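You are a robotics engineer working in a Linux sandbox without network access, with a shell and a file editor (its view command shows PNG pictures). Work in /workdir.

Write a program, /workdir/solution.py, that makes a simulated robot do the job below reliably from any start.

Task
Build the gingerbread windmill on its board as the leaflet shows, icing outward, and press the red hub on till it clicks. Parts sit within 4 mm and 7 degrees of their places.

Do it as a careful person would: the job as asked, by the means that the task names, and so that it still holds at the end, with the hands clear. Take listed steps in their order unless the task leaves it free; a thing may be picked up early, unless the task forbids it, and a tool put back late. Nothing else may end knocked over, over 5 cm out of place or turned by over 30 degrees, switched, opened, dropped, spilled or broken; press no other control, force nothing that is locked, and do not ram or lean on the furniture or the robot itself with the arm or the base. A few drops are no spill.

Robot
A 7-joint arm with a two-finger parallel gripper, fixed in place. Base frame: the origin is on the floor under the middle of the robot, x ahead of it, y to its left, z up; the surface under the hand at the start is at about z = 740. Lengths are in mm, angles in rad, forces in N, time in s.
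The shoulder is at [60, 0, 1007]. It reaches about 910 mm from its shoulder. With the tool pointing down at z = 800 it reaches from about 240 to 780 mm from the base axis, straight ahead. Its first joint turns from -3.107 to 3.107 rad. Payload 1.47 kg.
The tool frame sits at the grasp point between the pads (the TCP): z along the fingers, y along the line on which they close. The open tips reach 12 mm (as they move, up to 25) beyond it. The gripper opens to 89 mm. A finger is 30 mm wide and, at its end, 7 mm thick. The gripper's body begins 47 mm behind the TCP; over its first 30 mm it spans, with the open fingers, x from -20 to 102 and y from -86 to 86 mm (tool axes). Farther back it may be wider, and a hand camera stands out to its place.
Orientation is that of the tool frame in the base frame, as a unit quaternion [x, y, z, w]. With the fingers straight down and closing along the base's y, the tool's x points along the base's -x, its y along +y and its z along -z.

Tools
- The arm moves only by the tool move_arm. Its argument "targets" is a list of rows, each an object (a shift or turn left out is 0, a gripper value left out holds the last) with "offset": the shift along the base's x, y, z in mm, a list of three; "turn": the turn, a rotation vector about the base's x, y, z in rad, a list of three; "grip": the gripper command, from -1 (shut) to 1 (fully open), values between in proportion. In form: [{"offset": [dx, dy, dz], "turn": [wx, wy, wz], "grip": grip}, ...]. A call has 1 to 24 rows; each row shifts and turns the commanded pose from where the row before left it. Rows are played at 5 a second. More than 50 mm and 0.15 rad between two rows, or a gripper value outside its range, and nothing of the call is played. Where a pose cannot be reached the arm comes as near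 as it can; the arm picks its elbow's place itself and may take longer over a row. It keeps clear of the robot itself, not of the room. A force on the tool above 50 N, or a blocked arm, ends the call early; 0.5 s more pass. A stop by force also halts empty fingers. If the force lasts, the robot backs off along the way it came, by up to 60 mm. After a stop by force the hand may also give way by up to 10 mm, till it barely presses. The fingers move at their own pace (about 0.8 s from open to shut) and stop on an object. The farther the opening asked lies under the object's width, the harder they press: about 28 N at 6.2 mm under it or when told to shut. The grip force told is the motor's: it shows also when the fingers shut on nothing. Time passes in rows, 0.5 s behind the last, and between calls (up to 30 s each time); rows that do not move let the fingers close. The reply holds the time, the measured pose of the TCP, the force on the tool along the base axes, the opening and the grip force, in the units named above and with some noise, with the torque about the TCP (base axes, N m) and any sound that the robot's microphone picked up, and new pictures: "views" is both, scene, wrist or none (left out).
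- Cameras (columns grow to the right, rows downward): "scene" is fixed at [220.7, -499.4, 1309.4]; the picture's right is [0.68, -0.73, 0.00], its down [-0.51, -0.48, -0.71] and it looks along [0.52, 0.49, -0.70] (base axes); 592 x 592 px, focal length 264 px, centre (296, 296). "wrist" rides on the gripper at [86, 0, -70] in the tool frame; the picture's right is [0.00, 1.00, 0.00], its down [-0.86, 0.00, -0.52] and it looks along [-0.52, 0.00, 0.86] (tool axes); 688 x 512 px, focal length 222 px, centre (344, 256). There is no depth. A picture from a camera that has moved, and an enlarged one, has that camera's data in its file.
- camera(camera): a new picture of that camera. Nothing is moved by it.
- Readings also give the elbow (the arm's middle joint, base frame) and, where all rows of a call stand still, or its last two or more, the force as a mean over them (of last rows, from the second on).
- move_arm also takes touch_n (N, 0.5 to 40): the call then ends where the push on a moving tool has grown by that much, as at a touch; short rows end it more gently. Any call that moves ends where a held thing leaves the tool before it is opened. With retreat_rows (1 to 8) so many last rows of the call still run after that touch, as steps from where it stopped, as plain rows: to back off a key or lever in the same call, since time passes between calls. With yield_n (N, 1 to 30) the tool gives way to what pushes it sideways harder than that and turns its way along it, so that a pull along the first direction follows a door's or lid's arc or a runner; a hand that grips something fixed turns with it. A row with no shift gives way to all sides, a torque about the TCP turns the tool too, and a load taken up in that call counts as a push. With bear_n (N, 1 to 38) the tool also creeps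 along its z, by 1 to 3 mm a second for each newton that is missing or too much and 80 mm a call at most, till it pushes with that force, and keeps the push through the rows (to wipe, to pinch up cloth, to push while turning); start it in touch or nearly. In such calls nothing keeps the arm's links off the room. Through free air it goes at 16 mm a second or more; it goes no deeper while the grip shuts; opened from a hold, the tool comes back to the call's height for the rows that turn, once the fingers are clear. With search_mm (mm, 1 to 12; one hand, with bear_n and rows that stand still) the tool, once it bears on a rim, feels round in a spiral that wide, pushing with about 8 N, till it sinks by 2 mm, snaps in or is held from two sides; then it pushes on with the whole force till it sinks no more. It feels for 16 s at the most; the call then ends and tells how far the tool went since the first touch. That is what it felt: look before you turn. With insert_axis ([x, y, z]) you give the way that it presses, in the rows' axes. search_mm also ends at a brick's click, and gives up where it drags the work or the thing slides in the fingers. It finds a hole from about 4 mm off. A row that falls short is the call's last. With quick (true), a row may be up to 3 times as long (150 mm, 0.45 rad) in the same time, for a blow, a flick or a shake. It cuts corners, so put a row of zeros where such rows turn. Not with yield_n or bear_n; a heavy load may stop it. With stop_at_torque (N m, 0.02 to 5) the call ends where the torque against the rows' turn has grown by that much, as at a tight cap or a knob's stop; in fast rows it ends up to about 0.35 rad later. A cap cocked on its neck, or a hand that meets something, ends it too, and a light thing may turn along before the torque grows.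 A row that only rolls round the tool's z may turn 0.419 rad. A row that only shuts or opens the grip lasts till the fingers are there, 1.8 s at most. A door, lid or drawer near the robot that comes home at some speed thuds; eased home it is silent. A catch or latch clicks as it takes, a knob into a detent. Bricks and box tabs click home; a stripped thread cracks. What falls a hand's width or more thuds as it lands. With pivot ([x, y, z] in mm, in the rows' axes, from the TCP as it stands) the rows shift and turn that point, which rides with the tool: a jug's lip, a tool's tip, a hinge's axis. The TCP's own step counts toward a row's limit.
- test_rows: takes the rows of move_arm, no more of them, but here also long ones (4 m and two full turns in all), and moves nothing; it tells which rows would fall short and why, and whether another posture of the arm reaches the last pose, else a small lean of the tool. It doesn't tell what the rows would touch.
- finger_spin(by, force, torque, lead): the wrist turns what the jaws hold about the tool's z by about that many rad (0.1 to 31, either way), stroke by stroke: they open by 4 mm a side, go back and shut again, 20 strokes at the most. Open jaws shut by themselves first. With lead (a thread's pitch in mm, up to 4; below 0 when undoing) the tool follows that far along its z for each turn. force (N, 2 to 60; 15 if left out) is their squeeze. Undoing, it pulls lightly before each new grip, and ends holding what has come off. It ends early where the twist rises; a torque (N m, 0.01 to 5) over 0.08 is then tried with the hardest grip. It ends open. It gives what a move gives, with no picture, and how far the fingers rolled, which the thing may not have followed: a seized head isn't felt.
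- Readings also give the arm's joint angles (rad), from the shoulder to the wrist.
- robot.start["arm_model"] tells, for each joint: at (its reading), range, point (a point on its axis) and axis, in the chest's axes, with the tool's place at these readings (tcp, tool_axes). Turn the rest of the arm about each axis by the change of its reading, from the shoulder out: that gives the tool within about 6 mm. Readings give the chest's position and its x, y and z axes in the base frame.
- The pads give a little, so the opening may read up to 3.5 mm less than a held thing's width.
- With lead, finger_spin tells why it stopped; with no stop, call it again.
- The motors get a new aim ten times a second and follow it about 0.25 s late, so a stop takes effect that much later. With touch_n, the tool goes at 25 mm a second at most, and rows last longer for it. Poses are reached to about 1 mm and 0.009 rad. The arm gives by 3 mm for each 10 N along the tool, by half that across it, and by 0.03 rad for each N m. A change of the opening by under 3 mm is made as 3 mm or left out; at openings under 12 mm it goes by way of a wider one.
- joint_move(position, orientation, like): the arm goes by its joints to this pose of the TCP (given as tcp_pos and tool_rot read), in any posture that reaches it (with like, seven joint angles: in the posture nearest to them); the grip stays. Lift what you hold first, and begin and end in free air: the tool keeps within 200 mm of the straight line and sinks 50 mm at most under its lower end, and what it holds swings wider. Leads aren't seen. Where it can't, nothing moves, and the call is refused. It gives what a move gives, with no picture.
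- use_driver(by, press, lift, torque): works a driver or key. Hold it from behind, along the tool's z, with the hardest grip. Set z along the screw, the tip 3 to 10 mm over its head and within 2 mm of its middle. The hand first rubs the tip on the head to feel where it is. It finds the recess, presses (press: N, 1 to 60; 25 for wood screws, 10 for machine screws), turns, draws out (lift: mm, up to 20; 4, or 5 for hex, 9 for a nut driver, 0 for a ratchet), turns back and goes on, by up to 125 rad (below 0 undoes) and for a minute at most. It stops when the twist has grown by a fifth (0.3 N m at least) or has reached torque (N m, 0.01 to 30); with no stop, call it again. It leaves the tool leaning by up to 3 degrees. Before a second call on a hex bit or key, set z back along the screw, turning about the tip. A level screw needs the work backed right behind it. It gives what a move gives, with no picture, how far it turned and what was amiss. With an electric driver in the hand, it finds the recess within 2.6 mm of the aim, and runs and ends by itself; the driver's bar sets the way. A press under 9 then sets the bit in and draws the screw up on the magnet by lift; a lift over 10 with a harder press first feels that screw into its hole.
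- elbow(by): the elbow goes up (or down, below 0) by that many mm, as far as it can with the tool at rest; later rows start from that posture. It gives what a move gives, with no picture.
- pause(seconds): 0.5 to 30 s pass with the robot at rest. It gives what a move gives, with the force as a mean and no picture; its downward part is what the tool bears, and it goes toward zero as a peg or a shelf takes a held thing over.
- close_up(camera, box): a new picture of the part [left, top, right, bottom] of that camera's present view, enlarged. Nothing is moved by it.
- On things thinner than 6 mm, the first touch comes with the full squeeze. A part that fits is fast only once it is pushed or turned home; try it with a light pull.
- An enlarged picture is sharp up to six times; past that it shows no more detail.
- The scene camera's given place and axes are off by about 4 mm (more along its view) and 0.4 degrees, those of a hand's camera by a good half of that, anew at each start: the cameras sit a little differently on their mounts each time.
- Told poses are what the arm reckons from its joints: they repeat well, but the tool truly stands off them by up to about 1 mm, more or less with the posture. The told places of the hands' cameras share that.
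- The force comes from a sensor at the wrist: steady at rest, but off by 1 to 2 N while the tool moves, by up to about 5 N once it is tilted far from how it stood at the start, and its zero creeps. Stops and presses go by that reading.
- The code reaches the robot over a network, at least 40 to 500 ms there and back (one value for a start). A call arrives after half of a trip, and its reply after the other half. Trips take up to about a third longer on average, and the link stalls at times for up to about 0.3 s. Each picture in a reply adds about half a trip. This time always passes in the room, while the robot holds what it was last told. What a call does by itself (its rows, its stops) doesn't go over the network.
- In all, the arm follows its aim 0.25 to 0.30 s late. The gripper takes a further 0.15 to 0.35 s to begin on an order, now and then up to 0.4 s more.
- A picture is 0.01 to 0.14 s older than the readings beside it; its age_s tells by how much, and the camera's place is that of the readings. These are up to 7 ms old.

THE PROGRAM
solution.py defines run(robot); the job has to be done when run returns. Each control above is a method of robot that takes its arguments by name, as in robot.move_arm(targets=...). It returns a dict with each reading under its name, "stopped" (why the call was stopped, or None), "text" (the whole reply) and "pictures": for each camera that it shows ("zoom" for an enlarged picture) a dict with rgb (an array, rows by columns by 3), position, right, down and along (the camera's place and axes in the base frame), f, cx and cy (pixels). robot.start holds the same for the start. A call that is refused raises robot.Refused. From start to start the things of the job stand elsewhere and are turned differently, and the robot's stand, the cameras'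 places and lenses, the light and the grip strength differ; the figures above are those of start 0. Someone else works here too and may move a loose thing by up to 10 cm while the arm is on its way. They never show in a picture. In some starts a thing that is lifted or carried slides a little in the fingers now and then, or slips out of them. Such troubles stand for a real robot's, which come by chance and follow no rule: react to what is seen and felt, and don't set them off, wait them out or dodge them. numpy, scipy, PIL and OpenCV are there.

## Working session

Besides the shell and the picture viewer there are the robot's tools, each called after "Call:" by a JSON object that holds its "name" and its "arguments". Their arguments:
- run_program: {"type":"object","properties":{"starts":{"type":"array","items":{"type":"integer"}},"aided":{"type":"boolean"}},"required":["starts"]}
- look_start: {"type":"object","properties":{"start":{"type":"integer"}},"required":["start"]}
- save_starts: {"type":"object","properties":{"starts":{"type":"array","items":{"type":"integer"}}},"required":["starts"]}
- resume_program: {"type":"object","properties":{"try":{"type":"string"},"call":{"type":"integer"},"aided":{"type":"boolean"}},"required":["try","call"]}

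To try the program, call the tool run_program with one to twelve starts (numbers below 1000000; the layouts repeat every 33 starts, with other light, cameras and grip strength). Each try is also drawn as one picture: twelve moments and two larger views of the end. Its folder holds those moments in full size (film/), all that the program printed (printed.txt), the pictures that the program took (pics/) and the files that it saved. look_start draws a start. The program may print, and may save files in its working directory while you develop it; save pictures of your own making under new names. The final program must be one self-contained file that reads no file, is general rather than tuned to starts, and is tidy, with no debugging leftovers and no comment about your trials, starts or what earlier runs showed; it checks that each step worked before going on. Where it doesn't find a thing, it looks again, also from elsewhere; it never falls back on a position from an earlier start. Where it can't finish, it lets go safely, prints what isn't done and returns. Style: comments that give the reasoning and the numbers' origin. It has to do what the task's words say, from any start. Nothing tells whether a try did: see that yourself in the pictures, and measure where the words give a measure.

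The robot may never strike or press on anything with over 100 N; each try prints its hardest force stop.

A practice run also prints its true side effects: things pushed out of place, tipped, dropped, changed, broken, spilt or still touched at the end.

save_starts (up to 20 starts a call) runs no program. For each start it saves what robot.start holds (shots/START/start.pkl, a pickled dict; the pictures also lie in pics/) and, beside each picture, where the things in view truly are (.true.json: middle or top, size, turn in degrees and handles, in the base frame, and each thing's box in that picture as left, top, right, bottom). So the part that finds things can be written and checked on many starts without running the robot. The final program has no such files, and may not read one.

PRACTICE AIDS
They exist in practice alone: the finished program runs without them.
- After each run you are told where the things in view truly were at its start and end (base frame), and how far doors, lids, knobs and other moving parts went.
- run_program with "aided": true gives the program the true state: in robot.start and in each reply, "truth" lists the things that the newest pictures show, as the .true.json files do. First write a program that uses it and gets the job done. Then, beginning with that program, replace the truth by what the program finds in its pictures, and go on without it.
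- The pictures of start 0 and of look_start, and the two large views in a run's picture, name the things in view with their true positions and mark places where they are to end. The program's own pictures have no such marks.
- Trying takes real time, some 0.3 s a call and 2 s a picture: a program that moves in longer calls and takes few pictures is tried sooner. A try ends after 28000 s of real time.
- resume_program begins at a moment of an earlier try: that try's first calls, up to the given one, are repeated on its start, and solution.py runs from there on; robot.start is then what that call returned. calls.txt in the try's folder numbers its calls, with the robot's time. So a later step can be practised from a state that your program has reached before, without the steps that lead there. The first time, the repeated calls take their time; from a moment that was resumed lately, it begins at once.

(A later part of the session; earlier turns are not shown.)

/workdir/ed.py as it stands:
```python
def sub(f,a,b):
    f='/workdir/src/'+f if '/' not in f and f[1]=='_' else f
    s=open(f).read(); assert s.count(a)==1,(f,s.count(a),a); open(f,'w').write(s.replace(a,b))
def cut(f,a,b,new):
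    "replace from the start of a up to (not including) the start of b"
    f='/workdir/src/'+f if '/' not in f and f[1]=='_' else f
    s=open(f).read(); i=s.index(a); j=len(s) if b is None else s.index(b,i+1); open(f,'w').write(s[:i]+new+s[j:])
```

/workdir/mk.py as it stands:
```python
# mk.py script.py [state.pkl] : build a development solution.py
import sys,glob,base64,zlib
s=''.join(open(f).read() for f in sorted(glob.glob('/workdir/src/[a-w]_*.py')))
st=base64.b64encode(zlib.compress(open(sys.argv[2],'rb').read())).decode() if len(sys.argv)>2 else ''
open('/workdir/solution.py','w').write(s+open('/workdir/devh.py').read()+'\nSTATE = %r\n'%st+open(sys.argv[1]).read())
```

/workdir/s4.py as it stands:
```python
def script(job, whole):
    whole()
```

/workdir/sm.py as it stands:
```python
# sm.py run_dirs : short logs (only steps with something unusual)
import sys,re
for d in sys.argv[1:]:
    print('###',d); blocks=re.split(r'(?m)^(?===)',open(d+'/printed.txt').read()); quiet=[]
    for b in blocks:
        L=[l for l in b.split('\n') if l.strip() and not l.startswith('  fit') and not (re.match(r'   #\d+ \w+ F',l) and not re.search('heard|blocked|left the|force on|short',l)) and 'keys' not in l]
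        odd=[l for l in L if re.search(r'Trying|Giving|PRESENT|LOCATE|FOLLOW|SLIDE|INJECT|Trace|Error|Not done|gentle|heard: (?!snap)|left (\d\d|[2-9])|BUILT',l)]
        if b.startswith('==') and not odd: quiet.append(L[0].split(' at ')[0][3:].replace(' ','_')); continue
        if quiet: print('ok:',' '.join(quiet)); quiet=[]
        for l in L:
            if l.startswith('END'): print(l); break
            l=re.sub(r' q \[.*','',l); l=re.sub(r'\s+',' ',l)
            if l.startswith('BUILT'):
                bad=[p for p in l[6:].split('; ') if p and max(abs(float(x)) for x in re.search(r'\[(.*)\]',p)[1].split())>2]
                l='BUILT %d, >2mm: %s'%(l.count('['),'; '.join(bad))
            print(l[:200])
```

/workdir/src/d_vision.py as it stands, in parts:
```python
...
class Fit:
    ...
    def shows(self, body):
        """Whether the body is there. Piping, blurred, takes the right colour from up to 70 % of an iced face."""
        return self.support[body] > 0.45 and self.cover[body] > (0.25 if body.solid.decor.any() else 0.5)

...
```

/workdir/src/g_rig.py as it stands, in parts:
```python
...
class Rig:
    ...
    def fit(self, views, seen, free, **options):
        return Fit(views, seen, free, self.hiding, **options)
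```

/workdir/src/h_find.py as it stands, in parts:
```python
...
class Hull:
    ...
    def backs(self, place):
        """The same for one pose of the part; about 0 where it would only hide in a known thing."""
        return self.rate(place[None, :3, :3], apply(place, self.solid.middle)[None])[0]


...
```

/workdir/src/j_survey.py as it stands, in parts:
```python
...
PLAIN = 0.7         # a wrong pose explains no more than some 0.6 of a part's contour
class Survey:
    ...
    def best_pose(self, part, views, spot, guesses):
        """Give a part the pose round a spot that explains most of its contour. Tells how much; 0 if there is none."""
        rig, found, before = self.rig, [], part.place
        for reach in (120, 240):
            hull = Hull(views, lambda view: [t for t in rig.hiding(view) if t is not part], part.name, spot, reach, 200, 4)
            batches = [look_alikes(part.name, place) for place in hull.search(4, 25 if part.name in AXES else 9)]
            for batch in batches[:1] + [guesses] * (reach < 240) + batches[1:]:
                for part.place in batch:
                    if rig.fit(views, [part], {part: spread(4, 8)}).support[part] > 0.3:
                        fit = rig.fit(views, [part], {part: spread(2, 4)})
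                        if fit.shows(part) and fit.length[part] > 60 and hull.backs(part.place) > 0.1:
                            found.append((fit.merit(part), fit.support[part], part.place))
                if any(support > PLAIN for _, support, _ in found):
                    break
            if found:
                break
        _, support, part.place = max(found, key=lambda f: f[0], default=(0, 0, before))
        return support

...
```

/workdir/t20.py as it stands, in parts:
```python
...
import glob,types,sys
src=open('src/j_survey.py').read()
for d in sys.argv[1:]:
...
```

```bash
cd /workdir && ls runs/042_start47 | grep -v "^fit\|^state" ; grep -n "== roof" -A32 runs/042_start47/printed.txt | cut -c1-220; sed -n 255,270p src/l_job.py; cat t21.py t24.py rf.py
```

```text
calls.txt
film
film.png
pics
printed.txt
solution.py
200:== roof at call 301 t 516
201- take roof w7 g 0.00 at [ 0.  0. 67.] depth 32 cost 0.00 tilt 0 q [ 1.17  0.64 -0.    1.59 -0.    0.9   1.85]
202-  fit165 #307 tray[-1.7 -0.9 0.8 -0.0 0.0 0.3] | sup tray 0.61/2110 c0.89 roof 0.85/208 c0.96 0.3s
203- put right roof cost 0.11 tilt 41 q [ 1.02  0.23 -0.14  2.06 -0.86  0.99  0.47]
204-  fit166 #317 board[1.2 -0.5 0.8 -0.0 -0.0 -0.2] | sup board 0.77/2304 c0.98 gable 0.86/769 c0.87 0.4s
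205-  fit167 #317 board[1.2 -0.6 0.7 -0.1 -0.0 -0.1]; scene[-0.6 -1.0 -0.3 0.0 0.1 0.0]; hold[-0.2 -0.1 0.2 -0.0 0.2 -0.4] | sup roof 0.76/165 c0.68 board 0.83/3487 c0.97 0.7s
206-  fit168 #317 hold[-0.6 -0.0 0.6 -0.1 0.5 -0.4] | sup roof 0.79/162 c0.68 0.2s
207-  fit169 #317 hold[-0.0 0.0 0.0 -0.1 -0.0 -0.1] | sup roof 0.78/162 c0.68 0.2s
208-  fit170 #317 hold[-3.4 -0.1 -0.5 -0.2 1.7 -0.5] | sup roof 0.82/142 c0.74 0.2s
209-  fit171 #317 hold[-0.2 0.0 0.3 -0.1 0.1 -0.1] | sup roof 0.82/140 c0.74 0.2s
210-  fit172 #317 hold[-4.0 -0.2 -2.1 -0.1 -0.4 -0.3] | sup roof 0.81/129 c0.74 0.2s
211-  fit173 #317 hold[-1.5 0.0 -1.3 -0.1 3.0 -0.1] | sup roof 0.81/133 c0.73 0.2s
212-  fit174 #317 hold[-2.9 -0.2 -1.5 0.0 3.1 -0.2] | sup roof 0.62/129 c0.70 0.2s
213-  fit175 #317 hold[-2.1 -0.1 -1.9 -0.1 4.6 -0.1] | sup roof 0.72/128 c0.71 0.2s
214-  fit176 #321 board[-1.2 -0.1 -0.4 -0.1 0.0 -0.0]; hold[-0.3 -0.0 0.2 0.1 0.1 -0.1] | sup roof 0.73/188 c0.80 board 0.87/1797 c0.98 0.7s
215-  fit177 #321 hold[-0.7 0.0 0.7 0.1 0.0 -0.1] | sup roof 0.75/185 c0.80 0.3s
216-  fit178 #321 hold[-0.0 -0.0 0.0 0.0 -0.0 -0.0] | sup roof 0.75/185 c0.80 0.3s
217-  fit179 #321 hold[-2.7 -0.1 -2.5 -0.1 0.9 -0.1] | sup roof 0.76/176 c0.82 0.3s
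218-  fit180 #321 hold[0.1 0.0 -0.3 -0.0 -0.0 -0.0] | sup roof 0.76/177 c0.82 0.3s
219-  fit181 #321 hold[-5.2 -0.2 -4.2 -0.0 2.1 0.0] | sup roof 0.72/165 c0.84 0.3s
220-  fit182 #321 hold[0.0 -0.1 -0.1 0.0 -0.0 0.1] | sup roof 0.73/165 c0.84 0.3s
221-  fit183 #321 hold[-3.5 0.1 -2.4 0.3 2.6 -0.2] | sup roof 0.51/161 c0.79 0.3s
222-  fit184 #321 hold[-5.3 -0.1 -1.0 -0.0 1.3 -0.2] | sup roof 0.53/161 c0.84 0.3s
223-   #325 move_arm F [0.2 0.  1.5] open 6.5 stopped in row 5: TOUCH
224-   left 1.3 open 6.5
225-  fit185 #330 roof[-0.2 -0.6 0.5 -0.1 -0.2 -0.4] | sup roof 0.43/280 c0.69 board 0.84/1557 c0.98 0.8s
226-  fit186 #330 roof[0.2 3.0 3.6 3.0 0.7 -0.7] | sup roof 0.57/270 c0.82 0.3s
227-  fit187 #330 roof[-0.0 -0.5 -0.2 -0.2 -0.5 -0.2] | sup roof 0.66/232 c0.88 0.3s
228-Trying again: the roof is not seen where it was set down
229- LOCATE roof near [496. 297. 882.] #330
230-  fit188 #343 roof[1.4 2.5 -1.0 -2.0 -1.4 0.4] | sup roof 0.32/1568 c0.60 0.7s
231-  fit192 #343 roof[-2.1 -2.2 3.8 11.8 -0.2 0.6] | sup roof 0.56/413 c0.63 0.6s
232-  fit193 #343 roof[-0.3 -0.0 0.3 -0.0 0.3 0.0] | sup roof 0.55/412 c0.64 0.6s
        Seen only edge-on, a part fits anywhere along the line of sight; such a pose is a reason to look
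        again, and is believed only if `bold`.
        """
        rig, near, best = self.rig, mover.place, mover.place
        doubt, guesses = spread(4, 5), [(0, 0)]
        if part is rig.held:
            doubt, guesses = SLID, [(slid, 0) for slid in (0, 8, 16, 24)] + [(0, a) for a in (20, -20, 45, -45, 70, -70)]
        down = unit(-mover.at(rig.tool)[2, :3] * (1, 0, 1) + 1e-3 * EZ)
        for slid, swung in guesses:
            if (slid and fit.support[part] > 0.85) or (swung and fit.support[part] > 0.55):
                break
            mover.place = expected @ pose(down * slid, EY * swung * DEG)
            for _ in range(2):
                wide = rig.fit(views, [part], {mover: doubt})
            if wide.merit(part) > fit.merit(part) + 5 + 0.02 * fit.length[part]:
                fit, best = wide, mover.place
# t21.py run fitNo : raw views of a saved fit side by side
from rf import *
from PIL import Image
import sys
rows=[]
for a in sys.argv[1:]:
    d,n=a.split(':'); r=R('runs/%s/fit%03d.pkl'%(d,int(n)))
    ims=[cv2.resize(np.clip(v.rgb,0,255).astype(np.uint8),(int(400*v.size[0]/v.size[1]),400),interpolation=cv2.INTER_AREA) for v in r.views]
    rows.append(np.hstack(ims))
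w=max(r.shape[1] for r in rows)
Image.fromarray(np.vstack([np.pad(r,((0,0),(0,w-r.shape[1]),(0,0))) for r in rows])).save('m2.png')
from t23 import *
from PIL import Image
rows=[]
for a in sys.argv[1:]:
    d,only=a.split(':'); d='runs/'+d
    n,spot,tr=[c for c in cases(d) if c[0]==int(only)][0]
    r=R('%s/fit%03d.pkl'%(d,n)); part=r.seen[0]; known=lambda v:[t for t in r.things+v.robot if t is not part]
    H=Hull(r.views,known,part.name,spot,240,200,4); T=H.search(1,9)[0]; part.place=T
    f=Fit(r.views,[part],{part:spread(3,4)},lambda v:r.things+v.robot); ims=[]
    for k,v in enumerate(r.views):
        px=v.project(apply(part.at(),part.solid.corners))[0]; c=px.mean(0); sc=max(1,round(300/max(np.ptp(px,axis=0).max(),40)))
        im=overlay(f,k,sc); x,y=np.clip((c*sc).astype(int),0,np.array(im.shape[1::-1])); ims.append(np.pad(im,((300,300),(300,300),(0,0)))[y+100:y+500,x+100:x+500])
    rows.append(np.hstack(ims)); print(a,f.support[part],f.cover[part],[ (t.name,t.at()[2,3].round(1)) for t in r.things if t.name=='tray'])
w=max(r.shape[1] for r in rows)
Image.fromarray(np.vstack([np.pad(r,((0,0),(0,w-r.shape[1]),(0,0))) for r in rows])).save('m2.png')
# replay of saved fits
from lib import *
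from dev2 import overlay
SO=dict(SOLIDS,tray0=TRAYS[0],tray1=TRAYS[1],leaflet=LEAFLET)
class R:
    def __init__(s,f):
        D=pickle.load(open(f,'rb')); B=s.B=[Body(n,SO.get(k),p) for n,k,p,_ in D['bodies']]
        for b,(_,_,_,par) in zip(B,D['bodies']): b.parent=None if par is None else HAND if isinstance(par,str) else B[par]
        s.things=[B[i] for i in D['things']]; s.seen=[B[i] for i in D['seen']]; s.free={B[i]:v for i,v in D['free'].items()}; s.was={b:b.place for b in B}; s.views=[]
        for im,f,c,m,tool,rob in D['views']:
            v=View.__new__(View); v.rgb=cv2.imdecode(im,1).astype(np.float32)/.7; v.f,v.centre,v.mount,v.tool=f,c,B[m],tool; v.size=np.array(v.rgb.shape[1::-1]); v.robot=[]
            for faces,par in rob:
                so=Solid(); so.faces=faces; P=np.vstack([x[0][0] for x in faces]); so.edges=[(p,p,EX,EX,'hand',False,False) for p in P]; v.robot.append(Body('r',so.done(),np.eye(4),HAND if par else None))
            s.views.append(v)
        s.by={b.name:b for b in B}
    def reset(s):
        for b,p in s.was.items(): b.place=p
    def fit(s,vi=None,seen=None,free=None,reset=True,**o):
        if reset: s.reset()
        free=free or s.free; s.f=Fit(s.views if vi is None else [s.views[i] for i in vi],seen or s.seen,free,lambda v:s.things+v.robot,**o)
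        return '; '.join('%s%s'%(b.name,twist(inv(s.was[b])@b.place)*[1,1,1,57.3,57.3,57.3]) for b in free)+' sup '+' '.join('%s %.2f/c%.2f'%(b.name,s.f.support[b],s.f.cover[b]) for b in s.f.seen)
```

```bash
cd /workdir && python3 - <<'E'
from PIL import Image
import numpy as np
ims=[np.array(Image.open('runs/042_start47/fit%03d.jpg'%n)) for n in (185,187,188)]
w=max(i.shape[1] for i in ims)
Image.fromarray(np.vstack([np.pad(i,((0,0),(0,w-i.shape[1]),(0,0))) for i in ims])).save('m2.png')
E
grep -n "== roof" -A100 runs/042_start47/printed.txt | sed -n 32,80p | cut -c1-200
```

```text
231-  fit192 #343 roof[-2.1 -2.2 3.8 11.8 -0.2 0.6] | sup roof 0.56/413 c0.63 0.6s
232-  fit193 #343 roof[-0.3 -0.0 0.3 -0.0 0.3 0.0] | sup roof 0.55/412 c0.64 0.6s
233-  fit194 #343 roof[-2.3 0.2 -1.3 0.3 0.2 -0.1] | sup roof 0.83/4940 c0.62 0.8s
234-  fit195 #343 roof[0.0 -0.0 0.0 -0.0 0.0 0.0] | sup roof 0.83/4940 c0.62 0.7s
235-  fit196 #343 roof[-2.4 -0.2 -0.5 0.1 -0.1 -0.3] | sup roof 0.83/4940 c0.62 0.7s
236-  fit197 #343 roof[0.0 -0.0 0.0 -0.0 -0.0 -0.0] | sup roof 0.83/4940 c0.62 0.8s
237-  fit215 #343 roof[0.1 0.6 -0.5 0.7 1.5 1.1] | sup roof 0.46/444 c0.57 0.6s
238-  fit222 #343 roof[-2.4 -3.1 3.1 -4.7 0.7 -5.9] | sup roof 0.56/274 c0.52 0.6s
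239-  fit223 #343 roof[-0.3 -0.3 0.3 -0.4 0.4 0.1] | sup roof 0.55/279 c0.53 0.6s
240-Giving up: a roof was not found
241-Not done: left roof not in its place, right roof not in its place, stick not in its place, left fork not in its place, right fork not in its place, left point not in its place, right point not in 
242-BUILT right wall [ 0.9 -0.2 -0.1] 0; left wall [ 0.6 -0.3 -0.3] 1; back gable [ 0.8 0.1 -0.2] 1; front gable [ 0.6 -0.1 0.3] 1; axle [ 0.2 -1.8 -0.2] 1; sail [ 0.3 -2.4 -1.9] 2; hub [-0.1 -2. -1.8
243-END call 374 t 674.0
244-Trying again: the roof is not seen where it was set down
245-Giving up: a roof was not found
246-Not done: left roof not in its place, right roof not in its place, stick not in its place, left fork
247-END call 374 t 674.0
248-                                                                                                                                                                                                    
```

View /workdir/m2.png

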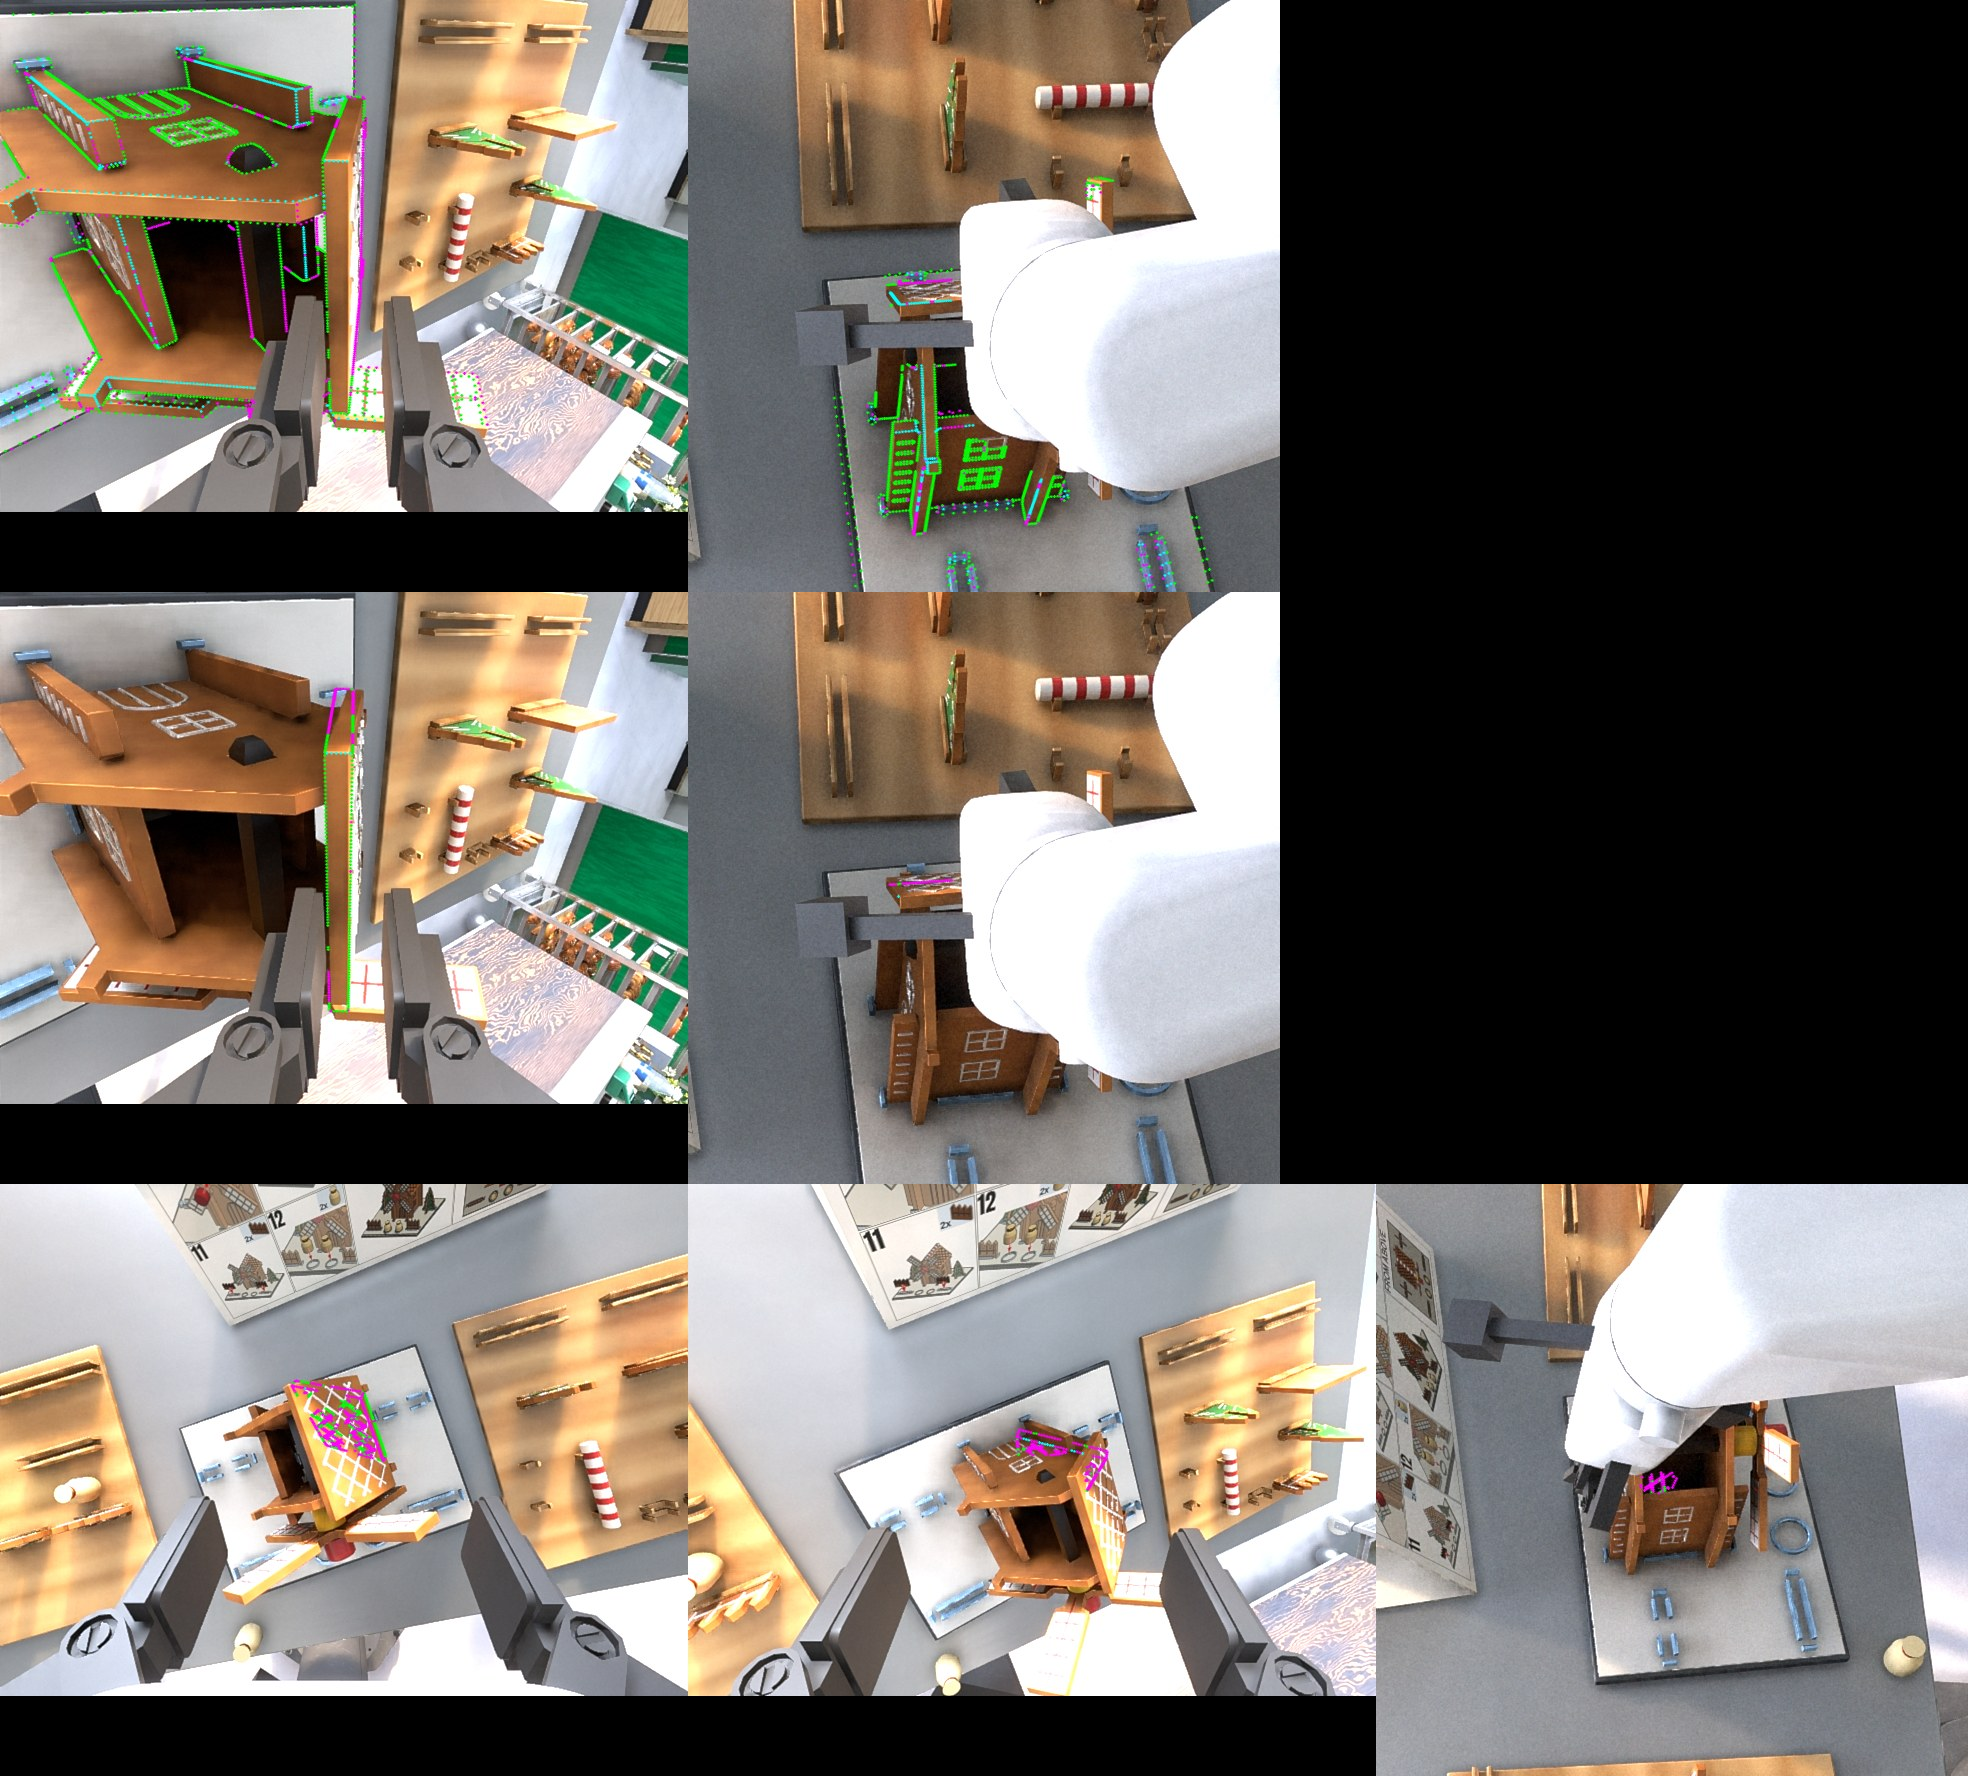

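```bash
cd /workdir && python3 - <<'E'
from ed import *
sub('src/j_survey.py','''                        if fit.shows(part) and fit.length[part] > 60 and hull.backs(part.place) > 0.1:
''','''                        # On the house a biscuit has no colour of its own to show, so a plain guess needs none.
                        backed_up = hull.backs(part.place) > 0.1 or (batch is guesses and fit.support[part] > PLAIN)
                        if fit.shows(part) and fit.length[part] > 60 and backed_up:
''')
E
python3 mk.py s4.py; grep -n "left fork" -A14 runs/042_start48/printed.txt | grep -v "^.*  fit" | cut -c1-200 | head; grep -n "== hub at call 260" -A45 runs/042_start49/printed.txt | cut -c1-200 | tail -28
```

```text
325:== left fork at call 484 t 843
326- take fork w7 g 0.63 at [ 0.89  0.   73.95] depth 26 cost 0.00 tilt 15 q [ 1.02  0.74 -0.05  1.38 -0.18  1.2   2.35]
328: put left fork cost 1.69 tilt 15 q [ 0.5  -0.42 -0.49  2.96 -0.59  0.35  0.52]
329-Trying again: there is no free way for the arm
330- PRESENT
340-Trying again: there is no free way for the arm
341- PRESENT
--
587:BUILT right wall [ 0.5 -0.1 0.1] 0; left wall [0.6 0.6 0.1] 1; back gable [1. 0.8 0.3] 1; front gable [0.6 0.5 0.3] 1; axle [ 0.7 -1.3 0.1] 1; sail [-0.8 -2.3 -2. ] 1; hub [-0.3 -1. -1.3] 2; right
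588-END call 779 t 1473.9
195-   #283 move_arm F [ 0.2 -0.2  0.6] open 23.6 stopped in row 4: TOUCH
196-   #284 move_arm F [0.1 0.1 0.9] open 23.6 stopped in row 4: TOUCH
197-   #286 move_arm F [-0.5  0.4  1. ] open 23.6 stopped in row 4: TOUCH
198-   left 1.1 open 23.6
199-  fit162 #291 hub[-0.1 -0.8 -0.7 0.0 0.0 -0.3] | sup hub 0.86/85 c0.94 board 0.94/2416 c0.99 0.6s
200-  fit163 #291 hub[-0.0 -2.5 0.0 -3.1 -0.4 -1.5] | sup hub 0.99/85 c0.93 0.2s
201-  fit164 #291 hub[-0.1 -0.8 0.4 -1.4 0.9 0.8] | sup hub 0.99/85 c0.92 0.2s
202-Trying again: the hub is not seen where it was set down
203- LOCATE hub near [364. 473. 871.] #291
204-  fit165 #304 hub[1.0 2.6 3.1 6.7 0.5 7.6] | sup hub 0.60/230 c0.80 0.6s
205-  fit166 #304 hub[-0.2 0.1 0.1 0.8 0.4 1.9] | sup hub 0.59/234 c0.79 0.6s
206-  fit167 #304 hub[-2.7 -3.9 1.3 -6.6 -0.9 6.1] | sup hub 0.71/192 c0.81 0.6s
207-  fit168 #304 hub[-0.3 -0.2 -0.1 -0.8 -0.2 1.4] | sup hub 0.69/192 c0.80 0.6s
208-  fit169 #304 hub[-2.4 -0.9 5.1 2.3 -0.7 6.1] | sup hub 0.50/182 c0.84 0.6s
209-  fit170 #304 hub[-0.2 -0.2 0.2 0.6 -0.2 1.9] | sup hub 0.51/182 c0.82 0.6s
210-  fit171 #304 hub[-1.8 -1.6 0.4 6.7 -0.3 5.8] | sup hub 0.69/159 c0.86 0.6s
211-  fit172 #304 hub[-0.1 0.1 0.0 0.4 -0.1 0.8] | sup hub 0.68/161 c0.85 0.6s
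212-  fit173 #304 hub[0.1 0.6 2.2 7.4 0.8 -4.1] | sup hub 0.58/182 c0.86 0.6s
213-  fit174 #304 hub[-0.2 0.2 0.4 0.6 0.1 -0.8] | sup hub 0.59/185 c0.85 0.6s
214-  fit175 #304 hub[-1.7 1.5 1.0 -4.5 0.2 8.5] | sup hub 0.50/195 c0.85 0.6s
215-  fit176 #304 hub[-2.1 1.0 1.3 -1.9 -0.0 7.3] | sup hub 0.59/208 c0.84 0.6s
216-  fit177 #304 hub[-2.0 3.7 3.6 -6.8 0.9 3.0] | sup hub 0.80/204 c0.85 0.6s
217-  fit178 #304 hub[-0.0 -0.0 -0.0 -0.4 -0.9 -0.0] | sup hub 0.80/201 c0.85 0.6s
218-  fit179 #304 hub[2.1 2.0 5.7 6.7 0.3 -19.1] | sup hub 0.81/191 c0.86 0.6s
219-  fit180 #304 hub[0.1 0.2 0.6 1.9 -0.0 -1.7] | sup hub 0.82/198 c0.85 0.6s
220-  fit183 #304 hub[0.2 1.5 -2.4 -2.9 -0.1 6.9] | sup hub 0.67/148 c0.86 0.6s
221-  fit184 #304 hub[-0.0 -0.1 -0.1 -0.6 0.0 0.3] | sup hub 0.65/148 c0.87 0.6s
222-  fit185 #304 hub[2.4 -3.2 3.8 -7.1 0.2 1.0] | sup hub 0.60/176 c0.82 0.6s
```

Call:
{"name": "run_program", "arguments": {"starts": [52,54,56,57,59,61]}}

```text
start 52: the program ran to its end; ended at 1380 s after 774 calls; force stops 0; side effects: none; picture: runs/043_start52/film.png
truly, at the start (base frame, mm): iced windmill board middle [502.0, -151.0, 750.0], turned -92.0 degrees; gingerbread wall middle [544.0, 258.0, 798.0], turned -87.0 degrees; gingerbread gable middle [628.0, 274.0, 823.0], turned -87.0 degrees; gingerbread roof middle [551.0, 108.0, 785.0], turned -87.0 degrees; forked gingerbread tree middle [458.0, 279.0, 784.0], turned -87.0 degrees; pointed gingerbread tree middle [462.0, 179.0, 794.0], turned -87.0 degrees; gingerbread fence middle [467.0, 79.0, 769.0], turned -87.0 degrees; marzipan sack middle [337.0, -70.0, 759.0], turned -82.0 degrees; gingerbread wall middle [594.0, -436.0, 798.0], turned -82.0 degrees; gingerbread gable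 middle [617.0, -589.0, 823.0], turned -82.0 degrees; gingerbread roof middle [533.0, -602.0, 785.0], turned -82.0 degrees; forked gingerbread tree middle [511.0, -454.0, 784.0], turned -82.0 degrees; pointed gingerbread tree middle [452.0, -634.0, 794.0], turned -82.0 degrees; gingerbread fence middle [371.0, -636.0, 769.0], turned -82.0 degrees; marzipan sack middle [291.0, 58.0, 759.0], turned -177.0 degrees; gingerbread sail cross middle [636.0, 108.0, 822.0], turned -87.0 degrees
truly, at the end (base frame, mm): iced windmill board middle [502.0, -151.0, 750.0], turned -92.0 degrees; gingerbread wall middle [531.0, -186.0, 804.0], turned -2.0 degrees; gingerbread gable middle [497.0, -151.0, 829.0], turned -92.0 degrees; gingerbread roof middle [531.0, -185.0, 882.0], turned -2.0 degrees; forked gingerbread tree middle [543.0, -261.0, 790.0], turned -91.0 degrees; pointed gingerbread tree middle [543.0, -262.0, 800.0], turned -1.0 degrees; gingerbread fence middle [431.0, -46.0, 775.0], turned -93.0 degrees; marzipan sack middle [419.0, -179.0, 773.0], turned 180.0 degrees; gingerbread wall middle [533.0, -118.0, 804.0], turned 178.0 degrees; gingerbread gable middle [569.0, -154.0, 829.0], turned 88.0 degrees; gingerbread roof middle [534.0, -121.0, 881.0], turned 178.0 degrees; forked gingerbread tree middle [550.0, -45.0, 790.0], turned 88.0 degrees; pointed gingerbread tree middle [550.0, -46.0, 800.0], turned 178.0 degrees; gingerbread fence middle [423.0, -251.0, 775.0], turned 88.0 degrees; marzipan sack middle [421.0, -119.0, 773.0], turned 26.0 degrees; gingerbread sail cross middle [467.0, -150.0, 871.0], turned 88.0 degrees
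 again: the fork may have slid in the fingers
Trying again: the point may have slid in the fingers
The windmill is built, and the hub has clicked.
END call 771 t 1380.0

start 54: the program ran to its end; ended at 1084 s after 554 calls; force stops 0; side effects: none; picture: runs/043_start54/film.png
truly, at the start (base frame, mm): iced windmill board middle [443.0, -12.0, 750.0], turned -95.0 degrees; gingerbread wall middle [470.0, 395.0, 798.0], turned -90.0 degrees; gingerbread gable middle [555.0, 408.0, 823.0], turned -90.0 degrees; gingerbread roof middle [470.0, 245.0, 785.0], turned -90.0 degrees; forked gingerbread tree middle [385.0, 420.0, 784.0], turned -90.0 degrees; pointed gingerbread tree middle [385.0, 320.0, 794.0], turned -90.0 degrees; gingerbread fence middle [385.0, 220.0, 769.0], turned -90.0 degrees; marzipan sack middle [664.0, 373.0, 759.0], turned 99.0 degrees; gingerbread wall middle [559.0, -324.0, 798.0], turned -99.0 degrees; gingerbread gable middle [535.0, -477.0, 823.0], turned -99.0 degrees; gingerbread roof middle [451.0, -465.0, 785.0], turned -99.0 degrees; forked gingerbread tree middle [474.0, -316.0, 784.0], turned -99.0 degrees; pointed gingerbread tree middle [364.0, -471.0, 794.0], turned -99.0 degrees; gingerbread fence middle [286.0, -449.0, 769.0], turned -99.0 degrees; marzipan sack middle [256.0, 425.0, 759.0], turned -119.0 degrees; gingerbread sail cross middle [555.0, 242.0, 822.0], turned -90.0 degrees
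truly, at the end (base frame, mm): iced windmill board middle [443.0, -12.0, 750.0], turned -95.0 degrees; gingerbread wall middle [477.0, 20.0, 804.0], turned 175.0 degrees; gingerbread gable middle [510.0, -18.0, 829.0], turned 84.0 degrees; gingerbread roof middle [470.0, -46.0, 881.0], turned -5.0 degrees; forked gingerbread tree middle [497.0, 91.0, 790.0], turned -95.0 degrees; pointed gingerbread tree middle [385.0, 320.0, 794.0], turned -90.0 degrees; gingerbread fence middle [385.0, 220.0, 769.0], turned -90.0 degrees; marzipan sack middle [664.0, 373.0, 759.0], turned 99.0 degrees; gingerbread wall middle [470.0, -48.0, 804.0], turned -5.0 degrees; gingerbread gable middle [438.0, -11.0, 829.0], turned -96.0 degrees; gingerbread roof middle [476.0, 18.0, 881.0], turned 175.0 degrees; forked gingerbread tree middle [478.0, -115.0, 794.0], turned -94.0 degrees; pointed gingerbread tree middle [364.0, -471.0, 794.0], turned -99.0 degrees; gingerbread fence middle [286.0, -449.0, 769.0], turned -99.0 degrees; marzipan sack middle [256.0, 425.0, 759.0], turned -119.0 degrees; gingerbread sail cross middle [408.0, -8.0, 871.0], turned -96.0 degrees
gain: the gable may have slid in the fingers
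Trying again: the roof may have slid in the fingers
Trying again: the fork may have slid in the fingers
Trying again: the fork may have slid in the fingers
Trying again: the fork may have slid in the fingers
Trying again: the fork is not seen where it was set down
Giving up: the arm cannot get at the place of the right fork
Not done: right fork not in its place, left point not in its place, right point not in its place, le
END call 554 t 1084.1

start 56: the program ran to its end; ended at 1391 s after 737 calls; force stops 0; side effects: none; picture: runs/043_start56/film.png
truly, at the start (base frame, mm): iced windmill board middle [498.0, -15.0, 750.0], turned -86.0 degrees; gingerbread wall middle [562.0, 442.0, 798.0], turned -91.0 degrees; gingerbread gable middle [647.0, 453.0, 823.0], turned -91.0 degrees; gingerbread roof middle [558.0, 292.0, 785.0], turned -91.0 degrees; forked gingerbread tree middle [477.0, 469.0, 784.0], turned -91.0 degrees; pointed gingerbread tree middle [475.0, 369.0, 794.0], turned -91.0 degrees; gingerbread fence middle [473.0, 269.0, 769.0], turned -91.0 degrees; marzipan sack middle [427.0, 247.0, 767.0], turned -111.0 degrees; gingerbread wall middle [680.0, -351.0, 798.0], turned -107.0 degrees; gingerbread gable middle [635.0, -499.0, 823.0], turned -107.0 degrees; gingerbread roof middle [554.0, -475.0, 785.0], turned -107.0 degrees; forked gingerbread tree middle [597.0, -331.0, 784.0], turned -107.0 degrees; pointed gingerbread tree middle [467.0, -470.0, 794.0], turned -107.0 degrees; gingerbread fence middle [393.0, -438.0, 769.0], turned -107.0 degrees; marzipan sack middle [322.0, 193.0, 759.0], turned 67.0 degrees; gingerbread sail cross middle [643.0, 287.0, 822.0], turned -91.0 degrees
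truly, at the end (base frame, mm): iced windmill board middle [498.0, -15.0, 750.0], turned -86.0 degrees; gingerbread wall middle [531.0, -47.0, 804.0], turned 4.0 degrees; gingerbread gable middle [494.0, -17.0, 829.0], turned -86.0 degrees; gingerbread roof middle [532.0, -46.0, 882.0], turned 4.0 degrees; forked gingerbread tree middle [552.0, -120.0, 790.0], turned -86.0 degrees; pointed gingerbread tree middle [551.0, -120.0, 800.0], turned 4.0 degrees; gingerbread fence middle [431.0, -123.0, 775.0], turned -86.0 degrees; marzipan sack middle [419.0, -51.0, 773.0], turned 70.0 degrees; gingerbread wall middle [526.0, 21.0, 804.0], turned -176.0 degrees; gingerbread gable middle [565.0, -11.0, 829.0], turned 94.0 degrees; gingerbread roof middle [526.0, 18.0, 882.0], turned -176.0 degrees; forked gingerbread tree middle [535.0, 96.0, 790.0], turned -85.0 degrees; pointed gingerbread tree middle [535.0, 96.0, 800.0], turned -175.0 degrees; gingerbread fence middle [415.0, 82.0, 775.0], turned 94.0 degrees; marzipan sack middle [414.0, 8.0, 773.0], turned -87.0 degrees; gingerbread sail cross middle [464.0, -19.0, 871.0], turned 94.0 degrees
ng again: the point may have slid in the fingers
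The windmill is built, and the hub has clicked.
END call 734 t 1391.2

start 57: the program ran to its end; ended at 194 s after 101 calls; force stops 0; side effects: none; picture: runs/043_start57/film.png
truly, at the start (base frame, mm): iced windmill board middle [502.0, -60.0, 750.0], turned -88.0 degrees; gingerbread wall middle [588.0, 363.0, 798.0], turned -102.0 degrees; gingerbread gable middle [674.0, 358.0, 823.0], turned -102.0 degrees; gingerbread roof middle [556.0, 217.0, 785.0], turned -102.0 degrees; forked gingerbread tree middle [510.0, 406.0, 784.0], turned -102.0 degrees; pointed gingerbread tree middle [489.0, 308.0, 794.0], turned -102.0 degrees; gingerbread fence middle [467.0, 210.0, 769.0], turned -102.0 degrees; marzipan sack middle [330.0, -111.0, 759.0], turned 158.0 degrees; gingerbread wall middle [622.0, -314.0, 798.0], turned -78.0 degrees; gingerbread gable middle [655.0, -465.0, 823.0], turned -78.0 degrees; gingerbread roof middle [572.0, -483.0, 785.0], turned -78.0 degrees; forked gingerbread tree middle [540.0, -337.0, 784.0], turned -78.0 degrees; pointed gingerbread tree middle [493.0, -521.0, 794.0], turned -78.0 degrees; gingerbread fence middle [412.0, -527.0, 769.0], turned -78.0 degrees; marzipan sack middle [301.0, 17.0, 759.0], turned 47.0 degrees; gingerbread sail cross middle [638.0, 196.0, 822.0], turned -102.0 degrees
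truly, at the end (base frame, mm): iced windmill board middle [502.0, -60.0, 750.0], turned -88.0 degrees; gingerbread wall middle [534.0, -93.0, 804.0], turned 2.0 degrees; gingerbread gable middle [674.0, 358.0, 823.0], turned -102.0 degrees; gingerbread roof middle [556.0, 217.0, 785.0], turned -102.0 degrees; forked gingerbread tree middle [510.0, 406.0, 784.0], turned -102.0 degrees; pointed gingerbread tree middle [489.0, 308.0, 794.0], turned -102.0 degrees; gingerbread fence middle [467.0, 210.0, 769.0], turned -102.0 degrees; marzipan sack middle [330.0, -111.0, 759.0], turned 158.0 degrees; gingerbread wall middle [542.0, -272.0, 754.0], turned -80.0 degrees; gingerbread gable middle [655.0, -465.0, 823.0], turned -78.0 degrees; gingerbread roof middle [572.0, -483.0, 785.0], turned -78.0 degrees; forked gingerbread tree middle [547.0, -369.0, 784.0], turned -78.0 degrees; pointed gingerbread tree middle [493.0, -521.0, 794.0], turned -78.0 degrees; gingerbread fence middle [412.0, -527.0, 769.0], turned -78.0 degrees; marzipan sack middle [301.0, 17.0, 759.0], turned 47.0 degrees; gingerbread sail cross middle [638.0, 196.0, 822.0], turned -102.0 degrees
ng up: the arm has no way to bring the left wall to its place
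Not done: left wall not in its place, front gable not in its place, back gable not in its place, axl
END call 101 t 193.9

start 59: the program ran to its end; ended at 1709 s after 777 calls; force stops 0; side effects: none; picture: runs/043_start59/film.png
truly, at the start (base frame, mm): iced windmill board middle [543.0, -108.0, 750.0], turned 92.0 degrees; gingerbread wall middle [487.0, 340.0, 798.0], turned -78.0 degrees; gingerbread gable middle [567.0, 370.0, 823.0], turned -78.0 degrees; gingerbread roof middle [517.0, 193.0, 785.0], turned -78.0 degrees; forked gingerbread tree middle [398.0, 347.0, 784.0], turned -78.0 degrees; pointed gingerbread tree middle [419.0, 249.0, 794.0], turned -78.0 degrees; gingerbread fence middle [439.0, 151.0, 769.0], turned -78.0 degrees; marzipan sack middle [363.0, 16.0, 759.0], turned -135.0 degrees; gingerbread wall middle [533.0, -361.0, 798.0], turned -87.0 degrees; gingerbread gable middle [542.0, -516.0, 823.0], turned -87.0 degrees; gingerbread roof middle [457.0, -521.0, 785.0], turned -87.0 degrees; forked gingerbread tree middle [449.0, -371.0, 784.0], turned -87.0 degrees; pointed gingerbread tree middle [373.0, -545.0, 794.0], turned -87.0 degrees; gingerbread fence middle [293.0, -540.0, 769.0], turned -87.0 degrees; marzipan sack middle [391.0, 169.0, 767.0], turned -59.0 degrees; gingerbread sail cross middle [601.0, 207.0, 822.0], turned -78.0 degrees
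truly, at the end (base frame, mm): iced windmill board middle [543.0, -108.0, 750.0], turned 92.0 degrees; gingerbread wall middle [512.0, -75.0, 804.0], turned -178.0 degrees; gingerbread gable middle [477.0, -110.0, 829.0], turned -88.0 degrees; gingerbread roof middle [513.0, -76.0, 882.0], turned -178.0 degrees; forked gingerbread tree middle [496.0, -1.0, 790.0], turned -88.0 degrees; pointed gingerbread tree middle [503.0, -218.0, 800.0], turned 2.0 degrees; gingerbread fence middle [621.0, -208.0, 775.0], turned 92.0 degrees; marzipan sack middle [627.0, -136.0, 773.0], turned -138.0 degrees; gingerbread wall middle [515.0, -142.0, 804.0], turned 2.0 degrees; gingerbread gable middle [549.0, -107.0, 829.0], turned 92.0 degrees; gingerbread roof middle [515.0, -141.0, 882.0], turned 2.0 degrees; forked gingerbread tree middle [502.0, -217.0, 790.0], turned -88.0 degrees; pointed gingerbread tree middle [495.0, -1.0, 800.0], turned 2.0 degrees; gingerbread fence middle [615.0, -3.0, 775.0], turned 91.0 degrees; marzipan sack middle [624.0, -74.0, 773.0], turned -61.0 degrees; gingerbread sail cross middle [580.0, -106.0, 871.0], turned 92.0 degrees
g again: the fence may have slid in the fingers
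Trying again: the sack slipped out of the fingers
The windmill is built, and the hub has clicked.
END call 777 t 1709.2

start 61: the program ran to its end; ended at 1370 s after 747 calls; force stops 0; side effects: none; picture: runs/043_start61/film.png
truly, at the start (base frame, mm): iced windmill board middle [470.0, -84.0, 750.0], turned 174.0 degrees; gingerbread wall middle [468.0, 285.0, 798.0], turned -88.0 degrees; gingerbread gable middle [552.0, 301.0, 823.0], turned -88.0 degrees; gingerbread roof middle [473.0, 135.0, 785.0], turned -88.0 degrees; forked gingerbread tree middle [382.0, 306.0, 784.0], turned -88.0 degrees; pointed gingerbread tree middle [386.0, 206.0, 794.0], turned -88.0 degrees; gingerbread fence middle [389.0, 106.0, 769.0], turned -88.0 degrees; marzipan sack middle [424.0, 255.0, 767.0], turned 35.0 degrees; gingerbread wall middle [648.0, -346.0, 798.0], turned -93.0 degrees; gingerbread gable middle [639.0, -501.0, 823.0], turned -93.0 degrees; gingerbread roof middle [554.0, -496.0, 785.0], turned -93.0 degrees; forked gingerbread tree middle [562.0, -347.0, 784.0], turned -93.0 degrees; pointed gingerbread tree middle [468.0, -512.0, 794.0], turned -93.0 degrees; gingerbread fence middle [389.0, -497.0, 769.0], turned -93.0 degrees; marzipan sack middle [363.0, 407.0, 759.0], turned -56.0 degrees; gingerbread sail cross middle [559.0, 135.0, 822.0], turned -88.0 degrees
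truly, at the end (base frame, mm): iced windmill board middle [470.0, -84.0, 750.0], turned 174.0 degrees; gingerbread wall middle [501.0, -118.0, 804.0], turned 84.0 degrees; gingerbread gable middle [463.0, -150.0, 829.0], turned -6.0 degrees; gingerbread roof middle [435.0, -110.0, 882.0], turned -96.0 degrees; forked gingerbread tree middle [358.0, -117.0, 790.0], turned -6.0 degrees; pointed gingerbread tree middle [358.0, -117.0, 800.0], turned 84.0 degrees; gingerbread fence middle [377.0, 2.0, 775.0], turned -6.0 degrees; marzipan sack middle [508.0, -6.0, 773.0], turned 145.0 degrees; gingerbread wall middle [433.0, -111.0, 804.0], turned -96.0 degrees; gingerbread gable middle [470.0, -79.0, 829.0], turned 174.0 degrees; gingerbread roof middle [498.0, -118.0, 881.0], turned 84.0 degrees; forked gingerbread tree middle [572.0, -140.0, 790.0], turned -7.0 degrees; pointed gingerbread tree middle [571.0, -140.0, 800.0], turned 82.0 degrees; gingerbread fence middle [580.0, -20.0, 775.0], turned -6.0 degrees; marzipan sack middle [449.0, 1.0, 773.0], turned -36.0 degrees; gingerbread sail cross middle [475.0, -49.0, 871.0], turned 174.0 degrees
 windmill is built, and the hub has clicked.
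END call 746 t 1370.0
```

```bash
cd /workdir && python3 sm.py runs/043_start54 runs/043_start57 | cut -c1-190; for s in 52 56 59 61; do python3 sm.py runs/043_start$s | grep -E "###|Trying|BUILT|SLIDE|FOLLOW|left [0-9]{2}|left [2-9]" | cut -c1-150; done
```

```text
### runs/043_start54
== wall at call 38 t 78
 take wall w7 g 0.00 at [ 0. 0. 93.] depth 32 cost 0.00 tilt 0
 put left wall cost 0.00 tilt 0
Trying again: the wall may have slid in the fingers
 PRESENT
 left 0.7 open 6.1
== right wall at call 76 t 142
 take wall w7 g 0.00 at [ 0. 0. 93.] depth 32 cost 0.00 tilt 0
 put right wall cost 0.00 tilt 0
Trying again: the wall may have slid in the fingers
 PRESENT
 left 0.3 open 6.1
ok: gable
== front gable at call 147 t 266
 take gable w7 g 0.06 at [ 0. 0. 143.] depth 32 cost 0.00 tilt 0
 put front gable cost 0.03 tilt 0
Trying again: the gable may have slid in the fingers
 PRESENT
 left 0.2 open 5.5
ok: axle sail hub hub roof
== right roof at call 356 t 633
 take roof w7 g 0.06 at [ 0. 0. 73.] depth 26 cost 0.00 tilt 0
 put right roof cost 0.42 tilt 30
Trying again: the roof may have slid in the fingers
 PRESENT
 left 1.2 open 5.5
ok: stick fork
== right fork at call 457 t 810
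 take fork w7 g 0.20 at [ 0. 0. 65.] depth 32 cost 0.00 tilt 0
 put right fork cost 0.00 tilt 0
Trying again: the fork may have slid in the fingers
 PRESENT
Trying again: the fork may have slid in the fingers
 PRESENT
Trying again: the fork may have slid in the fingers
 PRESENT
 left -0.2 open 5.1
Trying again: the fork is not seen where it was set down
 LOCATE fork near [ 477. -123. 791.] #530
 found at [ 478. -116. 794.] y [-1. 0.06 0. ] z [-0. -0.13 0.99] board
== right fork at call 553 t 1052
 SLIDE BOARD for right fork #553
Giving up: the arm cannot get at the place of the right fork
Not done: right fork not in its place, left point not in its place, right point not in its place, left fence not in its place, right fence not in its place, left sack not in its place, right
BUILT 11, >2mm: front gable [-0.3 -2.9 0.6] 2
END call 554 t 1084.1
### runs/043_start57
== wall at call 38 t 70
 take wall w7 g 0.00 at [ 0. 0. 93.] depth 32 cost 0.00 tilt 0
 put right wall cost 0.00 tilt 0
 #49 joint_move F [2.4 1.1 0.8] open 0.0 stopped: the held thing left the tool; the commanded pose is now the measured one
Trying again: the wall slipped out of the fingers
 LOCATE wall near [ 593. -210. 895.] #51
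 found at [ 542. -272. 752.] y [-0.03 0.2 0.98] z [-0.99 -0.17 0. ] tray
== wall at call 63 t 123
 take wall w7 g 0.00 at [ 0. 0. 93.] depth 32 cost 0.00 tilt 0
 put right wall cost 0.00 tilt 0
Trying again: the wall may have slid in the fingers
 PRESENT
 left 0.1 open 6.0
== left wall at call 100 t 184
Giving up: the arm has no way to bring the left wall to its place
Not done: left wall not in its place, front gable not in its place, back gable not in its place, axle not in its place, sail not in its place, hub not in its place, left roof not in its plac
BUILT 1, >2mm: 
END call 101 t 193.9
### runs/043_start52
Trying again: the hub may have slid in the fingers
Trying again: the fork slipped out of the fingers
Trying again: the fork may have slid in the fingers
Trying again: the point may have slid in the fingers
 left 6.3 open 5.9
BUILT 18, >2mm: 
### runs/043_start56
Trying again: the roof slipped out of the fingers
Trying again: the fork may have slid in the fingers
Trying again: the point may have slid in the fingers
BUILT 18, >2mm: 
### runs/043_start59
Trying again: the wall may have slid in the fingers
Trying again: the fork slipped out of the fingers
Trying again: the fence may have slid in the fingers
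Trying again: the sack slipped out of the fingers
BUILT 18, >2mm: sail [ 1.2 -2.1 -1.6] 1
### runs/043_start61
Trying again: the roof is not seen where it was set down
Trying again: the sack is not as it was seen
BUILT 18, >2mm: 
```

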